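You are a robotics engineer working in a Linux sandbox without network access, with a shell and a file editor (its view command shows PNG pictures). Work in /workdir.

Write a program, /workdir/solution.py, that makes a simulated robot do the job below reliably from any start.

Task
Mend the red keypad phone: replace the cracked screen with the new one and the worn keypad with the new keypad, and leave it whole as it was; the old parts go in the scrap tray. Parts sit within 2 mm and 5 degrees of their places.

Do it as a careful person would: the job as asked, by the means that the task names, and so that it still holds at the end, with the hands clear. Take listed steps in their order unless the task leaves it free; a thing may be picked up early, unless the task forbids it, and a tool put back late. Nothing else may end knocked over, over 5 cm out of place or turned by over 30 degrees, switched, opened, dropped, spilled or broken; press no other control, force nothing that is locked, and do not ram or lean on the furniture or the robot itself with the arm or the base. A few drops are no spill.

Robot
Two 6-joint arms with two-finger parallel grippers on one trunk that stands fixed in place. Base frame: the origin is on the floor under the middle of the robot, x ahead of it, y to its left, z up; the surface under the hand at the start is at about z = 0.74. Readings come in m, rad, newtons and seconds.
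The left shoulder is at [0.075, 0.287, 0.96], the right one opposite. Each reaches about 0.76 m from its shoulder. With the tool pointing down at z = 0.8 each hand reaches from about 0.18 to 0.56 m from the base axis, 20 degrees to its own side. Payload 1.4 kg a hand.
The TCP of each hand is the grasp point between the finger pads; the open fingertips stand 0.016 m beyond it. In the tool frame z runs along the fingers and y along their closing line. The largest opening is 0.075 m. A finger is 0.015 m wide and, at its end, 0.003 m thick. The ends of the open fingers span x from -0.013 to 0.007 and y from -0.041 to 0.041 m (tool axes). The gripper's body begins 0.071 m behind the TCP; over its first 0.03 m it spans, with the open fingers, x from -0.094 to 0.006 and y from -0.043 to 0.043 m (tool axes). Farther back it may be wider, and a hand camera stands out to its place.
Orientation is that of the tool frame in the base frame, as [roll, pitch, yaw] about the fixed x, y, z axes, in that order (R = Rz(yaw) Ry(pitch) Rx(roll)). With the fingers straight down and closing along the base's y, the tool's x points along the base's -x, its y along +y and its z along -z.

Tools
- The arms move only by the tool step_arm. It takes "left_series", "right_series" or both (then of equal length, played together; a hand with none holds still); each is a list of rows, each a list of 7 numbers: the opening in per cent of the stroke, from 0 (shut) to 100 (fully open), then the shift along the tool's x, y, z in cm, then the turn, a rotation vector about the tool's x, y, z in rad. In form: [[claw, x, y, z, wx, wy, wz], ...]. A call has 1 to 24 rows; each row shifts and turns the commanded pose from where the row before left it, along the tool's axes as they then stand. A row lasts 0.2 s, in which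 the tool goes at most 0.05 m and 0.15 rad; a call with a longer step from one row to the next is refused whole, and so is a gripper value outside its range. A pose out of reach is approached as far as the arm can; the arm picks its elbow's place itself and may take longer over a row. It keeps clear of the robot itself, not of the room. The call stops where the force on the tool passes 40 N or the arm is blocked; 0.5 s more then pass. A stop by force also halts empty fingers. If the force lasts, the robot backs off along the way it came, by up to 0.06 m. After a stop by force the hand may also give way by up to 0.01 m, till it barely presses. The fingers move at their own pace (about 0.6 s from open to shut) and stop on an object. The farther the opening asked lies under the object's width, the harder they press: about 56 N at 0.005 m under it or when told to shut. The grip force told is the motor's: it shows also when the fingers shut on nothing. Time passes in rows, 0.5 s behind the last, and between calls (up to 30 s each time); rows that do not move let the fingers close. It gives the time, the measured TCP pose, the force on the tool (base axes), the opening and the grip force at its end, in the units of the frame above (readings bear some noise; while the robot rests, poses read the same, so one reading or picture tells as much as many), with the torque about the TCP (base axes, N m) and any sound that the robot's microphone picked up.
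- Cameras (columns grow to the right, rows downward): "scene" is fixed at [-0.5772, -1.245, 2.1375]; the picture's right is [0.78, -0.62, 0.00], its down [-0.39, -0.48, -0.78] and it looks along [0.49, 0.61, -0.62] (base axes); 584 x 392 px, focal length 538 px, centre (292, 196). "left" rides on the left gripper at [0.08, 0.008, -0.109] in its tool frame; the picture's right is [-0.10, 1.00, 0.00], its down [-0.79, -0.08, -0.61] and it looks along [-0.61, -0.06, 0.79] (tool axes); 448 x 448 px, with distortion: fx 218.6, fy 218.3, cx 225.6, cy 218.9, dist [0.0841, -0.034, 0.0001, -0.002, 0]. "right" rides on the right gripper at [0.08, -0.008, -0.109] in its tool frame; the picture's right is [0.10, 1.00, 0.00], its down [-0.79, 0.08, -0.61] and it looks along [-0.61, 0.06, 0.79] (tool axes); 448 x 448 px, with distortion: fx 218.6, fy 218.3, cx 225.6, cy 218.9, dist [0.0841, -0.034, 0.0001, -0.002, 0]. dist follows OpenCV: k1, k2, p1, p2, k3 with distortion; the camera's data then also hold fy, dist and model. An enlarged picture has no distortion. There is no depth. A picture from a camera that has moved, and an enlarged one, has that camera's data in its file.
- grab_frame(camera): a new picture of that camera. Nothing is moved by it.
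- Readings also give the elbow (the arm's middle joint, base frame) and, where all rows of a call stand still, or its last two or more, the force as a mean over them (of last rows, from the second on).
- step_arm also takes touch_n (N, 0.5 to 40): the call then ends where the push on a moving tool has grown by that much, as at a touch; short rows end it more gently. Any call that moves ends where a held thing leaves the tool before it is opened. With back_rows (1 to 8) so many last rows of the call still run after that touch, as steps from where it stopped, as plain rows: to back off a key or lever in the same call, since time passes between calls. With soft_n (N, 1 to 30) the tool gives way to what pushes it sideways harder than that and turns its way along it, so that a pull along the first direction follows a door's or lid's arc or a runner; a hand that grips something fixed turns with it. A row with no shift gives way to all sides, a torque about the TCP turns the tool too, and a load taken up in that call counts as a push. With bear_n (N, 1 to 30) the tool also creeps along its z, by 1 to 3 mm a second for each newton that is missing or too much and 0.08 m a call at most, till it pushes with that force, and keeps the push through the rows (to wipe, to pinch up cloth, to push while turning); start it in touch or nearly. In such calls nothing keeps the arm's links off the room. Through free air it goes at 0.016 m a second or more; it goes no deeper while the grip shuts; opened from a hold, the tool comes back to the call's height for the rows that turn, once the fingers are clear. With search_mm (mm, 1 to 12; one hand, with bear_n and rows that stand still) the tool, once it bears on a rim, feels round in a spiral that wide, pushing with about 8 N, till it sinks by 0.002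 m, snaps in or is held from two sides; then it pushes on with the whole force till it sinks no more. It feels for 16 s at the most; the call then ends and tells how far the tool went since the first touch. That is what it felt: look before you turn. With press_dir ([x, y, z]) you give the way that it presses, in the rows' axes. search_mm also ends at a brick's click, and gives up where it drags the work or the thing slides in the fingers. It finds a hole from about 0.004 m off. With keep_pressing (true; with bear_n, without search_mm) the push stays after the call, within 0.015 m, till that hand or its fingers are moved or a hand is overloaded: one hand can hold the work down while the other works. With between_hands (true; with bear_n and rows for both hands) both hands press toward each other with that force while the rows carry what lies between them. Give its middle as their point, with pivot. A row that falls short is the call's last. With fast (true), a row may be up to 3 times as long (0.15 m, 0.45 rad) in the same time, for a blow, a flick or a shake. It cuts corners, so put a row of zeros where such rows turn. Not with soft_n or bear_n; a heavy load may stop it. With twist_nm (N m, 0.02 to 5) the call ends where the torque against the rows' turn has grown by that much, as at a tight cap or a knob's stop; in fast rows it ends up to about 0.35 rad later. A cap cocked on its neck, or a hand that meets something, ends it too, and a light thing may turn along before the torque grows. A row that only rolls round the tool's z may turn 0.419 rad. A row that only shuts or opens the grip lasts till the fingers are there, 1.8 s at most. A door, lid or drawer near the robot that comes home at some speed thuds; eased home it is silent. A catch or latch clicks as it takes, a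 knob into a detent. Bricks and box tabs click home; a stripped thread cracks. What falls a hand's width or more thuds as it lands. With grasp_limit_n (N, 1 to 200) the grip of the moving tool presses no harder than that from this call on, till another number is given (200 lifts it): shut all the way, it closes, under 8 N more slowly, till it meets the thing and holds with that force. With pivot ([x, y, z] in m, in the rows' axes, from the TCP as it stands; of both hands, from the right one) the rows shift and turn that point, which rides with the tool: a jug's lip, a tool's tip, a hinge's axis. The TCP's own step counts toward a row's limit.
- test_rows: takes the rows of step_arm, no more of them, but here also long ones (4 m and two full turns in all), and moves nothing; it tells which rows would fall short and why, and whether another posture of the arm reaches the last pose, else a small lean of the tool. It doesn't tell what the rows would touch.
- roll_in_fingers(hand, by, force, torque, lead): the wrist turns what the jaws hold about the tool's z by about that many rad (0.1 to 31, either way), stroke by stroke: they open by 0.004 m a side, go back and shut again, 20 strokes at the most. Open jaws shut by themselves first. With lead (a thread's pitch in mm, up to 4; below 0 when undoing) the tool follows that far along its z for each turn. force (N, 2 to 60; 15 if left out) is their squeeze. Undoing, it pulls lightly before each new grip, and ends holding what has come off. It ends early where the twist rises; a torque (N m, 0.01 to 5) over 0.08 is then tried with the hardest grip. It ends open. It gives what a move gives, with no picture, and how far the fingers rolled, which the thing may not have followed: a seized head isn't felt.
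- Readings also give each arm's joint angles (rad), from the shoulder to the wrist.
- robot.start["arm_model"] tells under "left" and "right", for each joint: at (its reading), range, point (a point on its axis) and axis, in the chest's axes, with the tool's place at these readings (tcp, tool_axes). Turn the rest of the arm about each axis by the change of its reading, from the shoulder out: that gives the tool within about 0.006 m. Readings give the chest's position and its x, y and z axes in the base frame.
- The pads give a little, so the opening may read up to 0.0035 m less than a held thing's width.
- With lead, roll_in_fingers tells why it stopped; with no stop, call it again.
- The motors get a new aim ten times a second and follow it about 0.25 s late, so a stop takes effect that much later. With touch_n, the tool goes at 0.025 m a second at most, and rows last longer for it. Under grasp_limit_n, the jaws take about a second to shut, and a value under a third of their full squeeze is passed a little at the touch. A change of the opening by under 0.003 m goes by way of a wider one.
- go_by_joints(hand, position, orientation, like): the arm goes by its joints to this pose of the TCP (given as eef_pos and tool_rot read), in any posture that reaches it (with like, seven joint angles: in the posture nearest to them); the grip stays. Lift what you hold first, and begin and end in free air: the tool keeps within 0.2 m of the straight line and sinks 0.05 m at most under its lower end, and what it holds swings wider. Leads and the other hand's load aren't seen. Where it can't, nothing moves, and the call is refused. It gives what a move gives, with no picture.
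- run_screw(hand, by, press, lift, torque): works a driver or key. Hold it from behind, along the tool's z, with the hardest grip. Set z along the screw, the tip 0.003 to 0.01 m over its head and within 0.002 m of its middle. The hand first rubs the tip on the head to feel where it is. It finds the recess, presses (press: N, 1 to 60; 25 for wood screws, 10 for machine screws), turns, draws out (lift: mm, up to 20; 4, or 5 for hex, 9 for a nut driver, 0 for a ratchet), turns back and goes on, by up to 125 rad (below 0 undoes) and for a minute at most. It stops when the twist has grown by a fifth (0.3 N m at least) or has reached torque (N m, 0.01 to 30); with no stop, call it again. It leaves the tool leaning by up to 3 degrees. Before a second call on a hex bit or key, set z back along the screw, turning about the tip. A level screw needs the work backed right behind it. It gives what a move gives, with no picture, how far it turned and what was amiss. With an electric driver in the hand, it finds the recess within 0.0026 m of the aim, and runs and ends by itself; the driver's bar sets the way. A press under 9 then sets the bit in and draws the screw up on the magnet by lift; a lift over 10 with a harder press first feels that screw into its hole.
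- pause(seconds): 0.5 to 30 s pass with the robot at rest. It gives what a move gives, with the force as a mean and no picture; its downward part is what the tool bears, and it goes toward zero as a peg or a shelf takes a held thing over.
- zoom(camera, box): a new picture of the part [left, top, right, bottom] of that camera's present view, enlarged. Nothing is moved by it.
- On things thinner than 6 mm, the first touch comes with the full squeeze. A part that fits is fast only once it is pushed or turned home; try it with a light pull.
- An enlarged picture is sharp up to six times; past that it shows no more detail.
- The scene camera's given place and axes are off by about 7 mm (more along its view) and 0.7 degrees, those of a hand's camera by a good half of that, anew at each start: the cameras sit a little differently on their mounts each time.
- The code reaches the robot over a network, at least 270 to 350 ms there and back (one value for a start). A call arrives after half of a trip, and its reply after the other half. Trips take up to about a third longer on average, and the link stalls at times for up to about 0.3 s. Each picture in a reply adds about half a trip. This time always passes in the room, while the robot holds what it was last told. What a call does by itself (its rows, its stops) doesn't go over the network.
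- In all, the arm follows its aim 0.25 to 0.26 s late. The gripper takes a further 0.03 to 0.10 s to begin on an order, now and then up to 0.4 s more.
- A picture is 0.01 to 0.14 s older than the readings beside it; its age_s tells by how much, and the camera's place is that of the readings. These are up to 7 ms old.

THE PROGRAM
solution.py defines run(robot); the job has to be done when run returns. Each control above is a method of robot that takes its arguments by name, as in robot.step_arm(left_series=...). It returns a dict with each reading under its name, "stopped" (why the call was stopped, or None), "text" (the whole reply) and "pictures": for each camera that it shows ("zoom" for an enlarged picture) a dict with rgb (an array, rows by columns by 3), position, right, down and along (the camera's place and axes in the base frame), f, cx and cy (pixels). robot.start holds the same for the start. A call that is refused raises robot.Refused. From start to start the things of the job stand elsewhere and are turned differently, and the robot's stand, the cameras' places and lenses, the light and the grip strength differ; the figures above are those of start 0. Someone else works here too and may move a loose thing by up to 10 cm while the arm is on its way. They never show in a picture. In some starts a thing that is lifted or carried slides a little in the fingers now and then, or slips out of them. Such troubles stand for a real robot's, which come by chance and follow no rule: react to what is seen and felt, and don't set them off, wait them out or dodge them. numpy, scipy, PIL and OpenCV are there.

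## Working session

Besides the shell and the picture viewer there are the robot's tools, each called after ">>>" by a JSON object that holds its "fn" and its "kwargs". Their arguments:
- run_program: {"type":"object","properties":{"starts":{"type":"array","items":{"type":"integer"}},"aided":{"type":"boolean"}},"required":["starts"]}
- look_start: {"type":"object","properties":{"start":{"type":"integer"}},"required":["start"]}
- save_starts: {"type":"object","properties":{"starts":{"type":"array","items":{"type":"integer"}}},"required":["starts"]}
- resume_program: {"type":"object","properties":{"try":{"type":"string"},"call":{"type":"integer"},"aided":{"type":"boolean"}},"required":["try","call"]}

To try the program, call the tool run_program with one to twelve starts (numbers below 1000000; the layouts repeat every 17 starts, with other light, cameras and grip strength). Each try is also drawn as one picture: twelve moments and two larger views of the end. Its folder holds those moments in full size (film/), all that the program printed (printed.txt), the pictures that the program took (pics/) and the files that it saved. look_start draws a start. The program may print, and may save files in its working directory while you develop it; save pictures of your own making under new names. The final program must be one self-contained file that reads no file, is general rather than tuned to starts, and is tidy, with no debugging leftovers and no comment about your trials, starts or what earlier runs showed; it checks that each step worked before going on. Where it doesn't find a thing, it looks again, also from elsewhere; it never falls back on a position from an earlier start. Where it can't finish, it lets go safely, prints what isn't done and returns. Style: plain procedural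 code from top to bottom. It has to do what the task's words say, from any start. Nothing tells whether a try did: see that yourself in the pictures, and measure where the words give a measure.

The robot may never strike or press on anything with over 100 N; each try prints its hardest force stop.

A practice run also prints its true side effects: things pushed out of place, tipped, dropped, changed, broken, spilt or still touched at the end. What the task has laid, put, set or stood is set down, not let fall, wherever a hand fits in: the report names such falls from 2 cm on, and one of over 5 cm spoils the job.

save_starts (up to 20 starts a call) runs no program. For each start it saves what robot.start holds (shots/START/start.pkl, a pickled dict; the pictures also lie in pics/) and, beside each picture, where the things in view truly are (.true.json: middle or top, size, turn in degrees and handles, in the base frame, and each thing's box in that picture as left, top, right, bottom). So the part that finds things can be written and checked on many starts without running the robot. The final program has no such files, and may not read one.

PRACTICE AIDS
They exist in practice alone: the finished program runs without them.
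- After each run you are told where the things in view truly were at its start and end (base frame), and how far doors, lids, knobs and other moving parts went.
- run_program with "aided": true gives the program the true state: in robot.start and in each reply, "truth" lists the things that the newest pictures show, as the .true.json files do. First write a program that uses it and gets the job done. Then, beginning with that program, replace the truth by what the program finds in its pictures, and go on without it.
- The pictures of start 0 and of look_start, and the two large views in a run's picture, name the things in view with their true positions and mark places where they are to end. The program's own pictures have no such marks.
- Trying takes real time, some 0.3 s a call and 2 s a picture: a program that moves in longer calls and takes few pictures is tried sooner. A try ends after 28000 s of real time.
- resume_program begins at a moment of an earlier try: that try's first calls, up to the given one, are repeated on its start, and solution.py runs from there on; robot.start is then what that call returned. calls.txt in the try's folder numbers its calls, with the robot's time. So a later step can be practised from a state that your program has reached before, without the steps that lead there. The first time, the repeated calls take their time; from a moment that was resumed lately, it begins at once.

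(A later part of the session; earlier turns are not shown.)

```bash
cd /workdir && cat src/a_geom.py src/b_models.py
```

```text
"""Mend the keypad phone: cover off, old parts to the scrap tray, new parts in, cover on.

The arms are soft and their readings are some degrees off, so every grasp and every fit is steered by
the hand cameras: outline models of the fingers, the vice and the parts are fitted to the pictures.
Poses are 4 x 4 matrices in metres. A thing's own frame has its origin under its middle, x toward the
phone's screen end and z up. Outlines are written in millimetres.
"""
import itertools

import cv2
import numpy as np
from numpy.linalg import inv, norm
from scipy.ndimage import gaussian_filter1d
from scipy.spatial.transform import Rotation

MM = 0.001
DEG = np.pi / 180
TABLE_Z = 0.74
SEAT_Z = 0.029  # height of the phone's circuit board over the table


# ---------------------------------------------------------------- poses

def frame(x=0.0, y=0.0, z=0.0, yaw=0.0):
    c, s = np.cos(yaw), np.sin(yaw)
    return np.array([[c, -s, 0, x], [s, c, 0, y], [0, 0, 1, z], [0, 0, 0, 1.0]])


def apply(pose, points):
    return np.asarray(points) @ pose[:3, :3].T + pose[:3, 3]


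def gap(goal, pose):
    """The shift and the turn, in base axes, that lead from pose to goal."""
    return np.r_[goal[:3, 3] - pose[:3, 3], Rotation.from_matrix(goal[:3, :3] @ pose[:3, :3].T).as_rotvec()]


def moved(pose, step):
    result = pose.copy()
    result[:3, :3] = Rotation.from_rotvec(step[3:]).as_matrix() @ pose[:3, :3]
    result[:3, 3] += step[:3]
    return result


def raised(pose, height):
    return frame(z=height) @ pose


def yaw_of(pose):
    return np.arctan2(-pose[0, 1], pose[1, 1])


def tilt_of(pose):
    return np.arccos(np.clip(pose[2, 2], -1, 1))


def levelled(pose, z):
    return frame(pose[0, 3], pose[1, 3], z, yaw_of(pose))


def corners(pose, low, high):
    return apply(pose, np.array(list(itertools.product(*zip(low, high)))) * MM)


# ---------------------------------------------------------------- what the things look like

MAT, PLATE, YELLOW = (95, 135, 155), (68, 70, 74), (175, 138, 38)
RED, TAN, WHITE, SILVER = (150, 42, 46), (175, 157, 110), (210, 208, 202), (180, 183, 185)
GLASS, DEAD_GLASS, ORANGE = (108, 122, 108), (78, 86, 76), (210, 140, 34)
CIRCUIT, TRAY, TABLE, GROUND = (35, 72, 50), (185, 65, 38), (155, 153, 146), (75, 110, 120)
GROUNDS = (GROUND, TABLE, TRAY)  # what a loose part may be seen against
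RED_KEY, GREEN_KEY, GROOVE = (180, 62, 55), (80, 146, 82), (120, 106, 70)


def sides(which, x0, x1, y0, y1, z, inner, outer, trim=1.5, seen=0):
    """Edges of a level rectangle: near, far, right, left. With seen = 1 an edge counts only when the
    camera is on its inner side, with seen = -1 only when it is on its outer side."""
    edges = {"n": ((x0, y0 + trim, z), (x0, y1 - trim, z), (-1, 0, 0)),
             "f": ((x1, y0 + trim, z), (x1, y1 - trim, z), (1, 0, 0)),
             "r": ((x0 + trim, y0, z), (x1 - trim, y0, z), (0, -1, 0)),
             "l": ((x0 + trim, y1, z), (x1 - trim, y1, z), (0, 1, 0))}
    return [edges[k] + (inner, outer, seen) for k in which]


def outline(edges, solids=(), grey=0.4, slack=0.25):
    """Cuts edges into short pieces, each with the step in colour that is expected across it.
    Brightness counts only by the share 'grey', so that shadows do not pass for edges.
    The edges may lie about 'slack' off where they are said to be."""
    rows = []
    for start, end, outward, inner, outer, seen in edges:
        along = np.subtract(end, start)
        count = int(np.clip(round(norm(along) / 4), 1, 14))
        for t in (np.arange(count) + 0.5) / count:
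            place = np.r_[start + t * along, along * min(0.5 / count, 3 / norm(along)), outward] * MM
            steps = np.log((np.broadcast_to(outer, (3, 3)) + 20.0) / np.add(inner, 20.0))
            rows.append(np.r_[place, seen, steps.ravel()])
    rows = np.array(rows)
    mix = np.eye(3) - (1 - grey) / 3
    return {"at": rows[:, :3], "half": rows[:, 3:6], "outward": rows[:, 6:9], "seen": rows[:, 9],
            "steps": rows[:, 10:].reshape(-1, 3, 3) @ mix, "solids": solids, "mix": mix, "slack": slack * MM}


def finger_outline(opening):
    lines = [((5.6, 2.92, 14), (5.6, 6.91, -9), (0, 1, 0)), ((5.6, 8.39, -14), (5.6, 21.26, -45), (0, 1, 0)),
             ((-6.5, -0.12, 16), (-36.5, 1, -18.8), (0, -1, 0)), ((4, 0, 15.7), (-4, -0.12, 15.7), (0, -1, 0)),
             ((5.7, 0.3, 15), (5.7, 1.3, 15), (0.86, 0, 0.5))]
    edges = []
    for mirror in ((1, 1, 1), (1, -1, 1)):
        for start, end, outward in lines:
            ends = (np.array([start, end]) + (0, opening / MM / 2, 0)) * mirror
            edges.append((*ends, np.multiply(outward, mirror), (50, 50, 50), (110, 125, 130), 0))
    return outline(edges, grey=1.0)


def placed(edges, pose):
    turn, shift = pose[:3, :3], pose[:3, 3] / MM
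    return [(turn @ start + shift, turn @ end + shift, turn @ outward, *rest) for start, end, outward, *rest in edges]


def rim_edges(colour):
    return (sides("nrl", -24.6, 24.6, -20.05, 20.05, 1.1, colour, GROUNDS, 6, 1)
            + sides("nrl", -24.6, 24.6, -20.05, 20.05, 0.25, colour, GROUNDS, 6, -1)
            + sides("f", -22.2, 22.2, -17.9, 17.9, 7.35, colour, GROUNDS, 3, 1))


def digit_edges(ink, key, skip=0):
    """Both sides of the strokes of a keypad's digits, but for those within 'skip' of its middle line."""
    bars = ([("nf", x, y, 0.42, 0.35) for x, y in CROSS_STROKES] + [("rl", x, y, 0.35, 0.5) for x, y in LONG_STROKES])
    return [edge for which, x, y, dx, dy in bars if abs(y) >= skip
            for edge in sides(which, x - dx, x + dx, y - dy, y + dy, 8.36, ink, key, 0)]


CROSS_STROKES = [(6.4, 13.1), (6.4, 10.6), (10.8, 0.1), (6.4, -0.6), (10.8, -11.6), (8.6, -11.6), (6.4, -11.6),
                 (-1.2, 12.6), (2.2, -0.3), (0.4, -0.1), (-2.2, 0.1), (2.2, -11.8), (0.3, -11.9), (-2.2, -11.7),
                 (-6.3, 12.6), (-6.4, 0.1), (-8.6, 0.1), (-10.9, 0.1), (-6.5, -11.6), (-9, -11.4), (-10.9, -11.6),
                 (-15.1, 0.1), (-19.5, 0.1)]
LONG_STROKES = [(8.6, 11.6), (9.8, -1.1), (9.8, -12.7), (7.5, -12.8), (0.5, 10.8), (1.2, 1.1), (-0.8, -1.3),
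                (-0.1, -10.4), (-0.8, -12.9), (-7.4, 1.2), (-9.8, 1.3), (-7.4, -1.1), (-9.8, -1.2), (-7.8, -10.4),
                (-8.6, -12.9), (-17.3, 1.3), (-17.3, -1.2), (-10.5, 12.2)]
PLATE_EDGES = sides("nrl", -95, 95, -60, 60, 8.8, PLATE, MAT, 12, 1)
VICE_EDGES = (sides("f", -95, 95.4, -60, 60, 8.8, PLATE, MAT, 12, 1)
              + sides("frl", -68, -56.85, -25.95, 25.95, 25.75, YELLOW, PLATE, seen=1)
              + sides("frl", 56.85, 68, -25.95, 25.95, 25.75, YELLOW, PLATE, seen=1)
              + sides("f", 77.8, 89.05, -25.15, 25.15, 10.3, WHITE, PLATE))
CIRCUIT_EDGES = (sides("nrl", -55.8, 55.8, -23.65, 23.65, 29.2, CIRCUIT, (55, 56, 60), 8)
                 + sides("f", -55.8, 55.8, -23.65, 23.65, 29.2, CIRCUIT, YELLOW, 8))
COVER_EDGES = (sides("nfrl", -55.9, 55.9, -23.96, 23.96, 0.2, RED, PLATE, 10, -1)
               + sides("nfrl", -56.2, 56.2, -23.85, 23.85, 7.25, RED, PLATE, 10, 1)
               + sides("nfrl", 11.93, 43.75, -16.3, 16.3, 8, DEAD_GLASS, RED, 2, -1)
               + sides("nfrl", -48.05, -2.85, -18.1, 18.1, 8, (110, 110, 100), RED, 2, -1))
SCREEN_RIM = sides("nfrl", -21, 21, -17.92, 17.92, 4.95, SILVER, GROUNDS, 2, 1)
SCREEN_MARKS = (sides("nfrl", -12.34, 18.61, -15.52, 15.52, 5.15, GLASS, SILVER, 1)
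                + sides("frl", -20.5, -14.45, -8.81, 8.81, 5.15, ORANGE, SILVER, 1) * 2)
COLOURED_KEYS = (sides("nrl", 13.4, 21, -17.03, -6.4, 7.72, RED_KEY, WHITE, 1)
                 + sides("nrl", 13.4, 21, 6.4, 17.03, 7.72, GREEN_KEY, WHITE, 1))
NEW_KEYPAD_MARKS = placed(COLOURED_KEYS * 3 + digit_edges((90, 90, 90), WHITE), frame(-0.45 * MM, 0, 0.8 * MM))
WORN_KEYPAD_EDGES = (rim_edges(TAN) + sides("rl", -20, 20, -5.27, 5.27, 8.4, TAN, GROOVE)
                     + [sides("f", 0, x, -16, 16, 8.4, TAN, GROOVE)[0] for x in (-13.95, -5.22, 3.51, 12.24)])
KEY_BLOCK = ((-21.9, -17.4, 0), (21.9, 17.4, 7))
PHONE_BLOCK = ((-54, -22.5, 20), (54, 22.5, 28))
COVER_BARS = [((x0, y0, 0), (x1, y1, 8)) for x0, x1, y0, y1 in
              ((-57, -47, -25, 25), (-4, 13, -25, 25), (43, 57, -25, 25), (-57, 57, -25, -16), (-57, 57, 16, 25))]

# Rough top views, as rectangles (x0, x1, y0, y1, colour) painted one over the other.
SCREEN_FACE = [(-23, 23, -20, 20, GROUND), (-21, 21, -18, 18, SILVER), (-12.3, 18.5, -15.5, 15.5, GLASS),
               (-20.5, -14.4, -8.8, 8.8, ORANGE)]
NEW_KEYPAD_FACE = [(-29, 27, -24, 24, GROUND), (-25, 23, -20, 20, WHITE), (13, 21, -17, -6, RED_KEY),
                   (13, 21, 6, 17, GREEN_KEY)]
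WORN_KEYPAD_FACE = [(-31, 31, -26, 26, GROUND), (-24.5, 24.5, -20, 20, TAN)]
COVER_FACE = [(-64, 62, -30, 30, GROUND), (-58, 56, -24, 24, RED), (-48, -3, -18, 18, GROUND),
              (12, 44, -16, 16, GROUND)]
VICE_FACE = [(-110, 110, -75, 75, MAT), (-100, 88, -60, 60, PLATE), (-74, 68, -26, 26, YELLOW),
             (-56, 58, -24, 24, RED), (-45, 0, -18, 18, TAN), (15, 47, -16, 16, DEAD_GLASS)]
TRAY_FACE = [(-105, 105, -90, 90, TABLE), (-85, 85, -70, 70, TRAY)]

# half: half length, half width and height. outline: for views from afar. detail: for close views.
# seat: where it belongs along the phone. hold: the width between the fingers and the height of their tips.
SCREEN = {"half": (21, 18, 5), "face": SCREEN_FACE, "seat": 25.5, "hold": (36, 1.7),
          "outline": outline(SCREEN_RIM + SCREEN_MARKS, grey=0.6), "detail": outline(SCREEN_MARKS, grey=0.6)}
KEYPAD = {"half": (24.5, 20, 9), "seat": -25.5, "hold": (36, 2.8)}
COVER_OUTLINE = outline(COVER_EDGES, grey=0.2)
TRAY_OUTLINE = outline(sides("nfrl", -85, 85, -70, 70, 24, TRAY, TABLE, 15, 1)
                       + sides("nfrl", -84.5, 84.5, -69.5, 69.5, 2, TRAY, TABLE, 15, -1), grey=0.1, slack=1.2)
THINGS = {
    "vice": {"half": (95, 60, 26), "face": VICE_FACE,
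             "outline": outline(VICE_EDGES + PLATE_EDGES + placed(COVER_EDGES, frame(z=SEAT_Z)), [PHONE_BLOCK])},
    "tray": {"half": (85, 70, 24), "face": TRAY_FACE, "outline": TRAY_OUTLINE, "detail": TRAY_OUTLINE},
    "cover": {"half": (56, 24, 8), "face": COVER_FACE, "seat": 0, "hold": (48, 3.5),
              "outline": COVER_OUTLINE, "detail": COVER_OUTLINE},
    "new screen": SCREEN,
    "cracked screen": dict(SCREEN, face=SCREEN_FACE + [(-3, 14, -9, 4, DEAD_GLASS)]),
    "new keypad": dict(KEYPAD, face=NEW_KEYPAD_FACE, detail=outline(NEW_KEYPAD_MARKS, grey=0.25),
                       outline=outline(rim_edges(WHITE) + COLOURED_KEYS * 2, [KEY_BLOCK], grey=0.3)),
    "worn keypad": dict(KEYPAD, face=WORN_KEYPAD_FACE, outline=outline(WORN_KEYPAD_EDGES, [KEY_BLOCK]),
                        detail=outline(WORN_KEYPAD_EDGES + digit_edges(GROOVE, TAN, 5), [KEY_BLOCK])),
}


def box_of(name, margin=0.0):
    x, y, z = THINGS[name]["half"]
    return (-x - margin, -y - margin, 0), (x + margin, y + margin, z)
```

```bash
cd /workdir && cat src/c_vision.py
```

```text
# ---------------------------------------------------------------- fitting outlines to pictures

def camera_pose(shot):
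    pose = frame(*shot["position"])
    pose[:3, :3] = Rotation.from_matrix(np.c_[shot["right"], shot["down"], shot["along"]]).as_matrix()
    return pose


def new_picture(shot, eye):
    return {"rgb": shot["rgb"].astype(np.float32), "eye": eye, "f": shot["f"], "solids": [],
            "centre": np.array([shot["cx"], shot["cy"]]) - 0.5, "free": np.ones(shot["rgb"].shape[:2], np.float32)}


def project(picture, points):
    local = apply(inv(picture["eye"]), points)
    return local[..., :2] / np.maximum(local[..., 2:], 1e-3) * picture["f"] + picture["centre"]


def sample(image, pixels):
    flat = pixels.astype(np.float32).reshape(len(pixels), -1, 2)
    return cv2.remap(image, flat[..., 0], flat[..., 1], cv2.INTER_LINEAR).reshape(pixels.shape[:-1] + image.shape[2:])


def in_sight(picture, model, pose):
    """Which pieces of an outline face the camera with nothing solid in between."""
    eye = picture["eye"][:3, 3]
    clear = ((apply(inv(pose), eye) - model["at"]) * model["outward"]).sum(1) * model["seen"] <= 0
    for owner, box in [(pose, box) for box in model["solids"]] + picture["solids"]:
        start = apply(inv(owner) @ pose, model["at"])
        cuts = (np.array(box)[:, None] * MM - start) / (apply(inv(owner), eye) - start + 1e-12)
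        clear &= np.maximum(cuts.min(0).max(1), 0) > cuts.max(0).min(1)
    return clear


def scan_edges(picture, model, pose, reach):
    """Looks across each piece, 'reach' pixels to either side, for the expected step in colour."""
    pixels = project(picture, apply(pose, model["at"]))
    along = project(picture, apply(pose, model["at"] + model["half"])) - pixels
    normal = along[:, ::-1] * (1, -1) / np.maximum(norm(along, axis=1, keepdims=True), 1e-9)
    outward = project(picture, apply(pose, model["at"] + model["outward"])) - pixels
    normal *= np.sign((outward * normal).sum(1, keepdims=True))
    offsets = np.arange(-reach - 5, reach + 6)
    grid = (pixels[:, None, None] + offsets[:, None, None] * normal[:, None, None]
            + np.linspace(-0.85, 0.85, 7)[:, None] * along[:, None, None])
    colour = sample(picture["rgb"], grid).mean(2)
    free = sample(picture["free"], grid).min(2) > 0.99
    free = free[:, 8:-2] & free[:, 5:-5] & free[:, 2:-8] & in_sight(picture, model, pose)[:, None]

    size = norm(model["steps"], axis=2, keepdims=True)
    ways = model["steps"] / size
    tone = (np.log(colour + 20) @ model["mix"]).swapaxes(1, 2)
    step = tone[..., 7:-3] - tone[..., 3:-7]
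    height = ways @ step
    likeness = height / (norm(step, axis=1, keepdims=True) + 1e-6)
    score = np.sqrt(np.clip(height / size / 0.7 - 0.1, 0, 1)) * np.clip((likeness - 0.5) / 0.35, 0, 1)

    slope = ways @ model["mix"] @ gaussian_filter1d(colour, 0.9, axis=1, order=1).swapaxes(1, 2)
    before, here, after = slope[..., 4:-6], slope[..., 5:-5], slope[..., 6:-4]
    peak = (here >= before) & (here > after)
    where = offsets[5:-5] + peak * 0.5 * (before - after) / np.minimum(before - 2 * here + after, -1e-9)
    score = score * peak * [[1], [0.6], [0.6]]
    where = np.take_along_axis(where, score.argmax(1)[:, None], 1)[:, 0]
    return pixels, normal, score.max(1) * free, where, free[:, reach]


def sensitivity(picture, model, pose, normal):
    """Where the pieces lie in the picture, and how far they move across for a change of pose."""
    points = apply(pose, model["at"])
    pixels = project(picture, points)
    by_shift = np.stack([((project(picture, points + d) - pixels) * normal).sum(1) / 1e-5 for d in np.eye(3) * 1e-5], 1)
    return pixels, np.c_[by_shift, np.cross(points - pose[:3, 3], by_shift)]


def likely_poses(picture, model, guess, shift, turn, pitch):
    """Slides and turns an outline about the guess; gives the few poses where most pieces meet an edge."""
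    scale = picture["f"] / norm(guess[:3, 3] - picture["eye"][:3, 3])
    span = abs(model["at"][:, :2]).max()
    reach = int(scale * (1.5 * shift + turn * span)) + 4
    _, normal, score, _, _ = scan_edges(picture, model, guess, reach)
    _, rates = sensitivity(picture, model, guess, normal)
    shifts = np.linspace(-shift, shift, 2 * int(shift / pitch) + 3)
    turns = np.linspace(-turn, turn, 2 * int(turn * span / pitch / 1.5) + 3)
    steps = np.stack(np.meshgrid(shifts, shifts, 0, 0, 0, turns), -1).reshape(-1, 6)
    score = cv2.dilate(score.astype(np.float32), np.ones((1, 1 + 2 * round(pitch * scale)), np.uint8))
    score = gaussian_filter1d(score, max(1, pitch * scale), axis=1)
    columns = np.clip(np.rint(steps @ rates.T).astype(int) + reach, 0, 2 * reach)
    votes = score[np.arange(len(rates)), columns].sum(1)
    poses = []
    while len(poses) < 3 and votes.max() > 0:
        best = steps[votes.argmax()]
        votes[norm((steps - best) * [1, 1, 0, 0, 0, span / 2], axis=1) < 4 * pitch] = 0
        poses.append(moved(guess, best))
    return poses


def refine(picture, model, pose, guess, prior, blurs):
    """Draws an outline onto the edges near it. Returns its pose and the share of it that the picture
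    bears out, taking the worse of its lengthwise and its crosswise edges."""
    for blur in blurs:
        scanned, normal, score, where, visible = scan_edges(picture, model, pose, int(3 * blur) + 2)
        for _ in range(3):
            pixels, rates = sensitivity(picture, model, pose, normal)
            misses = where - ((pixels - scanned) * normal).sum(1, keepdims=True)
            merits = score * np.exp(-0.5 * (misses / (1.5 * blur)) ** 2)
            miss, merit = misses[np.arange(len(misses)), merits.argmax(1)], merits.max(1)
            weight = merit / (1 + (miss / blur) ** 2) / blur ** 2
            pose = moved(pose, np.linalg.solve(rates.T * weight @ rates + np.diag(prior),
                                               rates.T @ (weight * miss) - prior * gap(pose, guess)))
    found = np.clip(merit / 0.3, 0, 1) / (1 + (miss / blur / 1.5) ** 4)
    crosswise = abs(model["outward"][:, 1]) < abs(model["outward"][:, 0])
    shares = [found[group].sum() / max(visible[group].sum(), min(12, group.sum() / 2))
              for group in (crosswise, ~crosswise)]
    DEV_refine(pose, found, visible)  # DEV
    return pose, 0.75 * min(shares) + 0.25 * max(shares)


def fit(picture, model, guess, shift, rise, tilt, turn):
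    """Fits an outline whose pose may be off the guess by about these amounts (mm and degrees)."""
    scale = picture["f"] / norm(guess[:3, 3] - picture["eye"][:3, 3])
    prior = 1 / np.array([shift * MM, shift * MM, rise * MM, tilt * DEG, tilt * DEG, turn * DEG]) ** 2
    pitch = max(shift * MM / 14, 0.7 / scale, 1.2 * model["slack"])
    blurs = np.geomspace(2.2 * max(1, pitch * scale), max(1, model["slack"] * scale), 4)
    starts = [guess] + likely_poses(picture, model, guess, shift * MM, turn * DEG, pitch)
    pose, share = max((refine(picture, model, start, guess, prior, blurs) for start in starts), key=lambda r: r[1])
    DEV_fit(picture, model, pose, share, guess, (shift, rise, tilt, turn))  # DEV
    return pose, share


def painted(face, ground, yaw, cell):
    """A thing's rough top view at this yaw, with its mask."""
    radius = int(np.hypot(face[0][0], face[0][2]) / cell) + 1
    rows, columns = np.mgrid[-radius:radius + 1, -radius:radius + 1] * cell
    x, y = rows * np.cos(yaw) + columns * np.sin(yaw), columns * np.cos(yaw) - rows * np.sin(yaw)
    covered = [(x >= x0) & (x <= x1) & (y >= y0) & (y <= y1) for x0, x1, y0, y1, _ in face]
    colours = [ground if patch[4] == GROUND else patch[4] for patch in face]
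    image = np.full(x.shape + (3,), colours[0], np.float32)
    for inside, colour in zip(covered, colours):
        image[inside] = colour
    return tones(image), covered[0].astype(np.float32)


def tones(image):
    tone = np.log(cv2.GaussianBlur(image, (0, 0), 1) + 20)
    return tone - 0.65 * tone.mean(2, keepdims=True)


def lookalikes(picture, name, ground, around, radius):
    """Poses near a place where a view from above resembles the thing, the most alike first."""
    thing = THINGS[name]
    cell = thing["half"][0] / 15
    count = int(radius / MM / cell) + 30
    grid = np.moveaxis(np.mgrid[-count:count + 1, -count:count + 1, 0:1][..., 0], 0, -1) * cell * MM + around
    pixels = project(picture, grid + (0, 0, thing["half"][2] * MM))
    shown = sample(picture["free"], pixels)[..., None]
    view = tones(sample(picture["rgb"], pixels) * shown + np.float32(GROUND) * (1 - shown))
    matches = []
    for yaw in np.arange(-180, 180, 12) * DEG:
        face, mask = painted(thing["face"], ground, yaw, cell)
        mask /= mask.sum()
        face -= (face * mask[..., None]).sum((0, 1))
        contrast = (face ** 2 * mask[..., None]).sum()
        spread = cv2.filter2D((view ** 2).sum(2), -1, mask) - (cv2.filter2D(view, -1, mask) ** 2).sum(2)
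        common = sum(cv2.filter2D(view[..., k], -1, face[..., k] * mask) for k in range(3))
        match = common / np.sqrt(contrast * (spread + 0.2 * contrast))
        peaks = np.argwhere((match > 0.55) & (match == cv2.dilate(match, np.ones((15, 15), np.uint8))))
        matches += [(match[row, column], frame(*grid[row, column], yaw)) for row, column in peaks]
    poses = []
    for _, pose in sorted(matches, key=lambda match: -match[0]):
        if all(norm(gap(pose, other) / ([8 * cell * MM] * 3 + [0.6] * 3)) > 1 for other in poses):
            poses.append(pose)
            DEV_match(_)  # DEV
            if len(poses) == 6:
                break
    return poses


def is_genuine(picture, name, pose):
    """Tells the two screens apart: only the cracked one has a mottled glass."""
    if "screen" not in name:
        return True
    spots = np.moveaxis(np.mgrid[-6:14, -9:10, 5:6][..., 0], 0, -1) * MM
    glass = np.log(sample(picture["rgb"], project(picture, apply(pose, spots))).mean(2) + 20)
    mottle = (cv2.GaussianBlur(glass, (0, 0), 0.7) - cv2.GaussianBlur(glass, (0, 0), 3)).std()
    DEV_match(mottle)  # DEV
    return (mottle > 0.04) == (name == "cracked screen")


def search(picture, name, around, radius):
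    """The thing's pose if the picture shows it within this radius of a place, else None."""
    model, size = THINGS[name]["outline"], THINGS[name]["half"][0]
    for ground in GROUNDS if "seat" in THINGS[name] else GROUNDS[:1]:
        for rough in lookalikes(picture, name, ground, around, radius):
            pose, share = fit(picture, model, rough, 6 + size / 8, 15, 5, 8)
            pose, share = fit(picture, model, pose, 6, 10, 4, 3)
            if share > 0.6 and abs(pose[2, 3] - around[2]) < 0.035 and is_genuine(picture, name, pose):
                return pose
    return None
```

```bash
cd /workdir && cat src/d_arm.py
```

```text
# ---------------------------------------------------------------- moving an arm

JOINTS = [0, 1, 3, 4, 5, 6]
STROKE = 0.075
HEEL = np.array([3.7, 0, 14.7]) * MM  # middle of the fingertips' rounded back corner, in the tool frame
TOE = np.array([-5.0, 0, 14.4]) * MM  # and of their front corner
TIP_RADIUS = 1.9 * MM
# How far each joint trails its command while it slides backward and forward; the shoulder's is per metre of reach.
LAG = np.array([[-0.006, -0.08, -0.02, -0.021, -0.019, -0.015], [0.007, 0.055, 0.013, 0.021, 0.019, 0.015]])
STIFFNESS = np.array([80, 80, 80, 10, 10, 10])  # N m for each rad that a joint trails its command
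JERK = np.array([0.002, 0.0025, 0.0035, 0.003, 0.002, 0.0025])  # scatter of where a joint comes to rest


def new_hand(robot, side):
    start = robot.start
    model, chest = start["arm_model"][side], np.array(start["chest position"])
    home = frame(*(model["tcp"] + chest))
    home[:3, :3] = Rotation.from_matrix(np.transpose(model["tool_axes"])).as_matrix()
    hand = {key: np.array(model[key], float)[JOINTS] for key in ("at", "axis", "point", "range")}
    hand["axis"] /= norm(hand["axis"], axis=1, keepdims=True)
    hand["point"] += chest
    hand["range"][2, 0] = 0.4  # the elbow stays bent
    hand.update(robot=robot, side=side, home=home, aim=hand["at"].copy(), grip=STROKE, learnt=np.zeros((2, 6)),
                held=None, load=np.eye(4), offset=np.zeros(3), twist=np.eye(4), heard="",
                lens=start["pictures"][side], mount=inv(home) @ camera_pose(start["pictures"][side]))
    take_reading(hand, start)
    return hand


def forward(hand, angles):
    """The tool's pose as the motors would read it at these joint angles, and its Jacobian."""
    pose, axes, points = np.eye(4), [], []
    turns = Rotation.from_rotvec(hand["axis"] * (angles - hand["at"])[:, None]).as_matrix()
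    for axis, point, turn in zip(hand["axis"], hand["point"], turns):
        axes.append(pose[:3, :3] @ axis)
        points.append(apply(pose, point))
        link = frame(*(point - turn @ point))
        link[:3, :3] = turn
        pose = pose @ link
    pose = pose @ hand["home"]
    return pose, np.c_[np.cross(axes, pose[:3, 3] - points), axes].T


def solve(hand, tool, angles):
    """Joint angles that truly bring the tool to this pose, and how far they miss it.
    Where a joint is near the end of its range, the tool's turn gives way before its place does."""
    goal = frame(*-hand["offset"]) @ tool @ inv(hand["twist"])
    low, high = hand["range"].T + [[0.1], [-0.07]]
    weights = np.diag(np.repeat([1, 0.03], 3))
    for _ in range(40):
        pose, jacobian = forward(hand, angles)
        miss, usable = gap(goal, pose), np.ones(6, bool)
        for _ in range(3):
            step = np.linalg.lstsq(weights @ jacobian * usable, weights @ miss, rcond=1e-4)[0]
            usable &= np.where(step > 0, angles < high, angles > low)
        if abs(step).max() < 1e-5:
            break
        angles = np.clip(angles + step * min(1, 0.4 / abs(step).max()), low, high)
    return angles, miss


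def take_reading(hand, reply):
    side = hand["side"]
    pose = frame(*reply[side + "_eef_pos"])
    pose[:3, :3] = Rotation.from_euler("xyz", reply[side + "_tool_rot"]).as_matrix()
    angles = np.array(reply[side + "_joint angles"])[JOINTS]
    by_joints, jacobian = forward(hand, angles)
    weighted = jacobian.T * [16, 16, 16, 1, 1, 1]
    hand["angles"] = angles + np.linalg.solve(weighted @ jacobian + np.eye(6), weighted @ gap(pose, by_joints))
    hand["read"] = forward(hand, hand["angles"])[0]
    hand["tool"] = frame(*hand["offset"]) @ hand["read"] @ hand["twist"]
    hand["opening"] = reply[side + "_opening"]
    hand["heard"] += "".join(row for row in reply.get("text", "").splitlines() if row.startswith("heard"))


def correct_reading(hand, seen, known):
    """A thing known to be at one pose was seen at another: the difference is the error of the readings."""
    hand["tool"] = known @ inv(seen) @ hand["tool"]
    hand["offset"] = hand["tool"][:3, 3] - hand["read"][:3, 3]
    hand["twist"][:3, :3] = hand["read"][:3, :3].T @ hand["tool"][:3, :3]


def send(hand, aims, **options):
    """Leads the arm's command through these joint angles, one row for each unless the step is too long."""
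    rows, last = [], forward(hand, hand["aim"])[0]
    for aim in aims:
        pose = forward(hand, aim)[0]
        whole = gap(pose, last)
        count = int(max(norm(whole[:3]) / 0.049, norm(whole[3:]) / 0.148)) + 1
        for _ in range(count):
            shift, turn = whole.reshape(2, 3) / count @ last[:3, :3]
            rows.append([float(v) for v in (100 * hand["grip"] / STROKE, *(100 * shift), *turn)])
            last = moved(last, whole / count)
    hand["aim"] = aims[-1]
    for first in range(0, len(rows), 24):
        reply = hand["robot"].step_arm(**{hand["side"] + "_series": rows[first:first + 24]}, **options)
        take_reading(hand, reply)
        if reply["stopped"]:
            hand["aim"] = hand["angles"].copy()
            break
    DEV_send(hand, reply, len(rows))  # DEV
    return reply


def lags(hand, angles):
    reach = 0.02 + 0.264 * np.sin(angles[1]) + 0.252 * np.sin(angles[1] + angles[2] - 0.24)
    return LAG * [1, max(reach, 0.15), 1, 1, 1, 1] + hand["learnt"]


def follow(hand, path, free=True):
    """Takes the joints along a path. Each one's command leads it by its lag, which is learnt in free air,
    and is eased at the end, so that the joint does not creep on."""
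    aims, aim, last, way = [], hand["aim"], hand["angles"], np.zeros(6)
    for angles in path:
        moves = abs(angles - last) > 0.001
        way = np.where(moves, np.sign(angles - last), way)
        back, forth = lags(hand, angles)
        aim = np.where(moves, angles + np.where(way > 0, forth, back), aim)
        if not aims:
            aims.append(np.where(moves, aim - (angles - last), aim))
        aims.append(aim)
        last = np.where(moves, angles, last)
    reply = send(hand, aims + [aim, aim, aim - 0.25 * way * (forth - back)])
    if free and not reply["stopped"]:
        surprise = abs(way) * (last - hand["angles"])
        usual = np.clip(surprise, -0.015, 0.015)
        hand["learnt"] = np.clip(hand["learnt"] + 0.5 * usual * [way < 0, way > 0], -0.03, 0.03)
        hand["aim"] = hand["aim"] - (surprise - usual)  # so far off, the command cannot be where it was reckoned
    DEV_follow(hand, way, aim, last, len(path), free)  # DEV
    return reply


def line(hand, start, goal, angles, pace):
    whole = gap(goal, start)
    count = int(max(norm(whole[:3]) / pace, norm(whole[3:]) / (4 * pace))) + 1
    shares = np.arange(1, count + 1) / count
    if count > 1 or norm(whole[:3]) > 4 * MM:
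        shares = np.sin(np.arange(1, count + 3) / (count + 2) * np.pi / 2) ** 2
    path = []
    for share in shares:
        angles, miss = solve(hand, moved(start, whole * share), angles)
        path.append(angles)
    return path, norm(miss[:3]) < 4 * MM and norm(miss[3:]) < 20 * DEG


def move(hand, *goals, pace=0.025, free=True):
    """Moves the tool in straight lines through the goals, by about 'pace' a row."""
    path, start = [hand["angles"]], hand["tool"]
    for goal in goals:
        leg, reached = line(hand, start, goal, path[-1], pace)
        if not reached:
            raise RuntimeError("the %s hand does not reach %s" % (hand["side"], goal[:3, 3].round(3).tolist()))
        path, start = path + leg, goal
    return follow(hand, path[1:], free)


def rates_at(hand, point):
    """How a point that rides with the tool shifts and turns with each joint."""
    jacobian = forward(hand, hand["angles"])[1]
    jacobian[:3] += np.cross(jacobian[3:].T, point - hand["tool"][:3, 3]).T
    return jacobian


def nudge(hand, miss, point, tolerance, slant=(0, 0)):
    """Cuts a small miss at a point that rides with the tool. A joint that moves at all comes to rest a
    little at random, so it takes those joints that do it with the least scatter.
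    With a slant, the sideways miss is counted from a line that leans so, not from the vertical."""
    weights = np.diag(1 / tolerance)
    weights[:2, 2] = -np.array(slant) / tolerance[:2]
    rates, miss = weights @ rates_at(hand, point), weights @ miss
    plans = []
    for chosen in itertools.product((0, 1), repeat=6):
        step = np.linalg.lstsq(rates * chosen, miss, rcond=None)[0] * chosen
        rest, scatter = rates @ step - miss, rates * (JERK + 0.08 * abs(step)) * chosen
        plans.append((abs(rest).max() > 0.8, norm(rest) ** 2 + norm(scatter) ** 2, tuple(step)))
    step = np.array(min(plans)[2])
    if (abs(hand["angles"] + step - hand["range"].mean(1)) > np.ptp(hand["range"], axis=1) / 2 - 0.03).any():
        raise RuntimeError("the %s arm is at the end of its reach" % hand["side"])
    before = hand["angles"]  # DEV
    follow(hand, [hand["angles"] + step])
    DEV_nudge(hand, step, before)  # DEV


def bearing(hand, force):
    """The command under which the hand, where it now stands, pushes with this force."""
    jacobian = forward(hand, hand["angles"])[1]
    return hand["angles"] + lags(hand, hand["angles"]).mean(0) + force @ jacobian[:3] / STIFFNESS


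def press(hand, force):
    send(hand, [bearing(hand, (0, 0, -share * force)) for share in (0.25, 0.5, 0.75, 1, 1, 1, 1, 0.6, 0.3)])


def wiggle(hand, miss):
    """Rubs the held part round in a small spiral under a light push, urging it along the miss."""
    middle = bearing(hand, np.r_[1.2 * miss[:2] / max(norm(miss[:2]), MM), -3.5])
    rest = bearing(hand, (0, 0, -3.5))
    sizes = [min(1, row / 10, (23 - row) / 8) for row in range(24)]
    send(hand, [rest + (middle - rest) * min(1, 2 * size)
                + 0.05 * size * np.array([0, 0, 0, np.cos(0.8 * row), np.sin(0.8 * row), 0.5 * np.sin(1.4 * row)])
                for row, size in enumerate(sizes)])


def set_grip(hand, opening, **options):
    hand["grip"] = opening
    return send(hand, [hand["aim"]] * 2, **options)


def tip_of(tool):
    """The middle of the lower of the fingertips' two rounded corners, in the tool frame."""
    return min(HEEL, TOE, key=lambda corner: tool[2, :3] @ corner)


def tip_height(tool):
    return apply(tool, tip_of(tool))[2] - TIP_RADIUS - TABLE_Z


def stance(x, z, lean):
    """The tool's pose in a thing's frame, leaning forward, with the fingertips' lowest points at x and z."""
    pose = np.eye(4)
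    pose[:3, :3] = Rotation.from_euler("y", np.pi - lean).as_matrix()
    pose[:3, 3] = (x, 0, z + TIP_RADIUS) - pose[:3, :3] @ tip_of(pose)
    return pose


# ---------------------------------------------------------------- looking with a hand's camera

def snap(hand, points, hide_fingers=True):
    """An enlarged picture that holds these points."""
    lens, eye = hand["lens"], hand["tool"] @ hand["mount"]
    size = len(lens["rgb"])
    pixels = np.clip(project(new_picture(lens, eye), points), 0, size)
    half = np.clip(np.ptp(pixels, axis=0).max() / 2 + 6, size / 10, size / 2)
    middle = np.clip((pixels.min(0) + pixels.max(0)) / 2, half, size - half)
    box = [float(v) for v in np.r_[middle - half, middle + half]]
    picture = new_picture(hand["robot"].zoom(camera=hand["side"], box=box)["pictures"]["zoom"], eye)
    if hide_fingers:
        tip = [(x, y, 10 if hand["held"] else 16) for x in (6, -8) for y in (0.5, 3)]
        knee = [(6, 0, -12), (6, 7.5, -12), (-33, 0, -12), (-33, 7.5, -12)]
        root = [(x, y, -62) for x in (6, -88) for y in (0, 30)]
        hulls = [(np.array(part) * MM + (0, hand["opening"] / 2, 0)) * (1, mirror, 1)
                 for part in (tip + knee, knee + root) for mirror in (1, -1)]
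        for hull in hulls + [corners(np.eye(4), (-94, -75, -110), (7, 75, -60))]:
            polygon = cv2.convexHull(np.clip(project(picture, apply(hand["tool"], hull)), -9000, 9000).astype(np.int32))
            cv2.fillConvexPoly(picture["free"], polygon, 0)
            cv2.polylines(picture["free"], [polygon], True, 0, 3)
    DEV_snap(hand, picture)  # DEV
    return picture


def find_mount(hand):
    """Finds how the camera truly sits on the hand, from the outline of the open fingers."""
    model = finger_outline(STROKE)
    picture = snap(hand, corners(hand["tool"], (0, -60, -25), (10, 60, 22)), hide_fingers=False)
    seen, _ = fit(picture, model, hand["tool"], 12, 6, 0.4, 0.4)
    seen, share = fit(picture, model, moved(hand["tool"], gap(seen, hand["tool"]) * [1, 1, 1, 0, 0, 0]),
                      4, 4, 0.4, 0.4)
    if share > 0.85:
        hand["mount"] = inv(seen) @ picture["eye"]
    return share > 0.85
```

```bash
cd /workdir && cat src/e_find.py src/f_handle.py
```

```text
# ---------------------------------------------------------------- finding things

CARRY_HEIGHT = 0.047  # of the fingertips: just over the phone
SEARCH_PATTERN = [(0, 0), (-0.08, 0), (0, 0.1), (0, -0.1), (0.08, 0)] + [(-0.05, y) for y in (0.22, -0.22, 0.45, -0.45)]
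TRUNK_EDGE = (0.156, 0.874)  # x and z of the upper front edge of the slab that bears the arms


def reaches(hand, tool):
    camera = (tool @ hand["mount"])[[0, 2], 3]
    return norm(np.maximum(camera - TRUNK_EDGE, 0)) > 0.035 and norm(solve(hand, tool, hand["at"])[1]) < 1e-4


def side_sign(hand):
    return 1 if hand["side"] == "left" else -1


def travel(hand, goal, clearance):
    """Up, across and down to the goal, with the fingertips at least this high over the table on the way."""
    stops = [raised(tool, max(0, clearance - tip_height(tool))) for tool in (hand["tool"], goal)]
    stops = [stop for stop, end in zip(stops, (hand["tool"], goal)) if stop[2, 3] - end[2, 3] > 3 * MM]
    move(hand, *stops, goal, pace=0.02 if hand["held"] else 0.035)


def withdraw(hand):
    rest = frame(0.27, 0.33 * side_sign(hand), TABLE_Z) @ stance(0, 0.14, 15 * DEG)
    if norm(gap(rest, hand["tool"])[:3]) > 0.03:
        travel(hand, rest, 0.09)


def make_room(job, hand):
    for other in job["hands"]:
        if other is not hand:
            withdraw(other)


def viewpoint(hand, spot, height):
    """A pose of the tool from which its camera has this spot in clear view."""
    for lean in np.array([15, 5, 25, 35]) * DEG:
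        tool = frame(spot[0], spot[1], TABLE_Z) @ stance(0.04 - height * np.tan(lean + 12 * DEG), height, lean)
        if reaches(hand, tool):
            return tool
    return None


def look_around(hand, name, spot, radius):
    picture = snap(hand, corners(frame(*spot), (-radius / MM,) * 2 + (0,), (radius / MM,) * 2 + (0,)))
    pose = search(picture, name, spot, radius)
    say('look_around', name, hand['side'], spot * 1e3, radius, None if pose is None else gap(pose, frame(*spot)) * 1e3)  # DEV
    return pose


def holders(job):
    return [hand for hand in job["hands"] if hand["held"]]


def locate(job, name):
    """A thing's pose. If that is not known, looks from one viewpoint after another round its likeliest place."""
    if name not in job["lost"]:
        return job["places"][name]
    for x, y in SEARCH_PATTERN:
        spot = job["places"][name][:3, 3] + (x, y, 0)
        near = np.minimum(spot, (job["places"]["vice"][0, 3] + 0.06, 1, 1))  # keeps off what stands behind the vice
        for hand in holders(job) or sorted(job["hands"], key=lambda hand: -side_sign(hand) * spot[1]):
            height = CARRY_HEIGHT if hand["held"] else 0.14
            tool = viewpoint(hand, near, height)
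            if tool is not None:
                make_room(job, hand)
                hand["grip"] = 0 if hand["held"] else STROKE
                travel(hand, tool, min(height, 0.09))
                pose = look_around(hand, name, spot, 0.13 + THINGS[name]["half"][0] * MM)
                if pose is not None:
                    job["places"][name] = pose
                    job["lost"].remove(name)
                    return pose
                break
    raise RuntimeError("the %s is nowhere to be seen" % name)


def sight(job, hand, name):
    """A close look at a thing where it was last seen, and if it is gone from there wider ones."""
    model, guess = THINGS[name]["detail"], job["places"][name]
    for shift, afresh in ((10, False), (28, False), (10, True)):
        if afresh:
            guess = look_around(hand, name, guess[:3, 3], 0.11 + THINGS[name]["half"][0] * MM)
        if guess is not None:
            picture = snap(hand, corners(guess, *box_of(name, shift + 4)))
            pose, share = fit(picture, model, guess, shift, 6, 3, 5)
            pose, share = fit(picture, model, pose, 3, 4, 3, 2)
            say('sight', name, round(share, 2), gap(pose, guess) * 1e3)  # DEV
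            if share > 0.72 and is_genuine(picture, name, pose):
                job["places"][name] = pose
                return pose
    job["lost"].add(name)
    raise RuntimeError("the %s is not where it was" % name)


def seat_of(job, name):
    return job["places"]["vice"] @ frame(THINGS[name]["seat"] * MM, 0, SEAT_Z)


def see_held(hand):
    """Finds how the held part now lies in the fingers; it may have slid or swung in them."""
    name = hand["held"]
    model, guess = THINGS[name]["detail"], hand["tool"] @ hand["load"]
    picture = snap(hand, corners(guess, *box_of(name, 9)))
    pose, share = fit(picture, model, guess, 3, 3, 5, 3)
    if share < 0.8:
        hinge = hand["tool"] @ frame(*HEEL)
        swung = [moved(hinge, np.r_[0, 0, 0, hinge[:3, 1] * swing * DEG]) @ inv(hinge) @ guess
                 for swing in (0, -8, 8, -16, 16, -25, 25)]
        pose, share = max([(pose, share)] + [fit(picture, model, start, 10, 5, 6, 4) for start in swung],
                          key=lambda result: result[1])
    pose, share = fit(picture, model, pose, 2, 2, 4, 2)
    say('held', name, round(share, 2), gap(pose, guess) * 1e3)  # DEV
    if share < 0.65:
        raise RuntimeError("the %s cannot be made out in the fingers" % name)
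    hand["load"] = inv(hand["tool"]) @ pose


def solids_of(name, pose):
    return [(pose, box) for box in (COVER_BARS if name == "cover" else [box_of(name, 1)])]


def phone_outline(job):
    """The vice and the phone as far as it is put together."""
    poses = {name: inv(job["places"]["vice"]) @ job["places"][name] for name in job["fitted"]}
    if "cover" in poses:
        return outline(VICE_EDGES + placed(COVER_EDGES, frame(z=SEAT_Z)), [PHONE_BLOCK])
    marks = placed(NEW_KEYPAD_MARKS, poses["new keypad"]) if "new keypad" in poses else []
    parts = [np.add(box_of(name, 0.5), (THINGS[name]["seat"], 0, 28.5)) for name in poses]
    return outline(VICE_EDGES + CIRCUIT_EDGES + marks, [PHONE_BLOCK] + parts)


def see_phone(job, hand, loose=None):
    """Corrects the hand's readings by a look at the phone in its vice, past any held or loose part."""
    vice = job["places"]["vice"]
    if hand["held"]:
        see_held(hand)
    picture = snap(hand, corners(vice, (-70, -32, 20), (100, 32, 30)))
    if hand["held"]:
        picture["solids"] = solids_of(hand["held"], hand["tool"] @ hand["load"])
    if loose:
        picture["solids"] = solids_of(loose, job["places"][loose])
    model = phone_outline(job)
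    seen, share = fit(picture, model, vice, 6, 4, 2, 2)
    if share < 0.7:
        seen, share = max([(seen, share)] + [fit(picture, model, raised(vice, rise * MM), 25, 8, 4, 6)
                                             for rise in (0, -8, 8)], key=lambda result: result[1])
    seen, share = fit(picture, model, seen, 3, 4, 2, 1)
    say('phone', round(share, 2), gap(seen, vice) * 1e3)  # DEV
    if share < 0.5:
        raise RuntimeError("the phone cannot be made out")
    correct_reading(hand, seen, vice)


def survey(job):
    """Settles where the cameras sit and where the phone stands."""
    for hand in job["hands"]:
        withdraw(hand)
        for shift in ((0, 0.05), (0.08, -0.03), (0.06, 0.05), None):
            if find_mount(hand):
                break
            if shift is None:
                raise RuntimeError("the %s camera does not make out its fingers" % hand["side"])
            move(hand, frame(shift[0], shift[1] * side_sign(hand)) @ hand["tool"])
    locate(job, "vice")
    for count, hand in enumerate(sorted(job["hands"], key=lambda hand: abs(hand["tool"][1, 3]))):
        make_room(job, hand)
        vice = job["places"]["vice"]
        tool = viewpoint(hand, vice[:3, 3], 0.08)
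        if tool is None:
            raise RuntimeError("the phone is beyond the %s hand's reach" % hand["side"])
        travel(hand, tool, 0.08)
        seen = look_around(hand, "vice", np.r_[vice[:2, 3], TABLE_Z], 0.12)
        if seen is None:
            raise RuntimeError("the phone cannot be made out from near")
        if count == 0:
            level = levelled(seen, TABLE_Z)
            drift = gap(hand["tool"], level @ inv(seen) @ hand["tool"])
            job["places"]["vice"] = frame(*drift[:2]) @ level
        correct_reading(hand, seen, job["places"]["vice"])
    for name in job["fitted"]:
        job["places"][name] = seat_of(job, name)
    for name, side in (("tray", 0.28), ("new screen", -0.22), ("new keypad", -0.22)):
        job["places"][name] = frame(0, side) @ job["places"]["vice"]  # only where the search for it begins


# ---------------------------------------------------------------- taking up and setting down

def serves(hand, tool, spare):
    return all(reaches(hand, shift @ tool) for shift in (frame(spare, 0, 0.03), frame(-spare, 0, 0)))


def choose_grasp(job, name, goals):
    """The hand and the most upright grasp that serve where the part lies and at the first goal possible."""
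    place = job["places"][name]
    hands = sorted(job["hands"], key=lambda hand: -side_sign(hand) * (place[1, 3] + goals[0][1, 3]))
    grasps = [frame(yaw=yaw) @ stance(np.copysign(3 * MM, -lean - 1), THINGS[name]["hold"][1] * MM, lean * DEG)
              for lean in (10, 15, 5, 20, 0, -5, 25, -10, 30, 35, -20, 40, -30) for yaw in (0, np.pi)]
    options = [(hand, grasp) for grasp in grasps for hand in hands if serves(hand, place @ grasp, 0.01)]
    for goal in goals:
        for hand, grasp in options:
            if serves(hand, goal @ grasp, 0.01):
                say('choose', name, hand['side'], round(180 - tilt_of(grasp) / DEG), [g is goal for g in goals].index(True))  # DEV
                return hand, grasp
    raise RuntimeError("no hand can take the %s from where it lies" % name)


def check_hold(job, hand):
    name = hand["held"]
    job["places"][name] = hand["tool"] @ hand["load"]
    if abs(hand["opening"] / MM - THINGS[name]["hold"][0]) > 5:
        hand["held"] = None
        job["places"][name] = levelled(job["places"][name], TABLE_Z + 0.012)
        job["lost"].add(name)
        raise RuntimeError("the %s is not in the fingers" % name)


def approach(job, hand, name, grasp):
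    """Brings the open fingers round a part, with a new look at it after every move."""
    heel = frame(*HEEL)
    tolerance = np.array([1.8 * MM, 1.5 * MM, 0.8 * MM, 1.2 * DEG, 3 * DEG, 2 * DEG])
    make_room(job, hand)
    hand["grip"] = (2 * THINGS[name]["half"][1] + 14) * MM
    travel(hand, raised(job["places"][name] @ grasp, 0.03), 0.06)
    if name in job["fitted"]:
        see_phone(job, hand)
    for height in [0.014, 0.0005] + [None] * 12:
        before = job["places"][name]
        goal = sight(job, hand, name) @ grasp
        miss = gap(goal @ heel, hand["tool"] @ heel)
        say('   miss', miss * 1e3)  # DEV
        if norm(gap(job["places"][name], before) / np.repeat([0.02 if height else 0.006, 0.25], 3)) > 1:
            raise RuntimeError("the %s has moved" % name)
        if height:
            move(hand, raised(goal, height), pace=0.012)
        elif (abs(miss) < tolerance).all():
            return
        else:
            nudge(hand, miss, apply(hand["tool"], HEEL), tolerance)
            tolerance *= 1.05
    raise RuntimeError("the fingers do not get round the %s" % name)


def pick_up(job, hand, name, grasp):
    approach(job, hand, name, grasp)
    hand.update(held=name, load=inv(hand["tool"]) @ job["places"][name])
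    set_grip(hand, 0, grasp_limit_n=30)
    check_hold(job, hand)
    job["fitted"].discard(name)
    move(hand, raised(hand["tool"], 0.016), pace=0.008)
    check_hold(job, hand)
    see_held(hand)
    say('picked', name, hand['opening'])  # DEV


def carry(job, hand, pose):
    travel(hand, pose @ inv(hand["load"]), CARRY_HEIGHT)
    check_hold(job, hand)


def let_go(job, hand, rise):
    check_hold(job, hand)
    name, hand["held"] = hand["held"], None
    set_grip(hand, (2 * THINGS[name]["half"][1] + 9) * MM)
    move(hand, raised(hand["tool"], rise), pace=0.012, free=False)


def set_down(job, hand, place):
    name = hand["held"]
    carry(job, hand, raised(place, 0.03))
    see_held(hand)
    move(hand, raised(place, -2 * MM) @ inv(hand["load"]), pace=0.008, free=False)
    check_hold(job, hand)
    say('set down', name, gap(job["places"][name], place) * 1e3)  # DEV
    if job["places"][name][2, 3] > place[2, 3] + 0.01:
        job["lost"].add("tray")
        raise RuntimeError("something is in the way under the %s" % name)
    let_go(job, hand, 0.03)
    sight(job, hand, name)


def overlap(job, name, pose, other):
    shapes = [cv2.convexHull(np.float32(corners(place, *box_of(thing, 4))[:, :2] / MM))
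              for place, thing in ((pose, name), (job["places"][other], other))]
    return cv2.intersectConvexConvex(*shapes)[0] > 0


def resting_places(job, name):
    """Free places near the vice where a part can lie for a while, those in line with the phone first."""
    spots = [(-10, 103), (-132, 0), (-110, 103)] + [(-10, y) for y in range(140, 381, 60)]
    places = [job["places"]["vice"] @ frame(x * MM, y * MM, 0, yaw * DEG)
              for yaw in (0, 45, -45, 90, -90) for x, y in spots]
    return [place for place in places
            if not any(overlap(job, name, place, other) for other in job["places"] if other != name)]


def first_served(hand, goals):
    return next((goal for goal in goals if serves(hand, goal @ inv(hand["load"]), 0)), None)


def lay_aside(job, hand):
    place = first_served(hand, resting_places(job, hand["held"]))
    if place is None:
        raise RuntimeError("there is no free place for the %s" % hand["held"])
    set_down(job, hand, place)


def take(job, name, goals):
    """Gets a part into a hand that can bring it to one of the goals, if need be by way of the mat."""
    for _ in range(4):
        if not holders(job):
            locate(job, name)
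            hand, grasp = choose_grasp(job, name, goals + resting_places(job, name))
            pick_up(job, hand, name, grasp)
        hand = holders(job)[0]
        check_hold(job, hand)
        goal = first_served(hand, goals)
        if goal is not None and hand["held"] == name:
            return hand, goal
        lay_aside(job, hand)
    raise RuntimeError("no hand can bring the %s to its place" % name)
```

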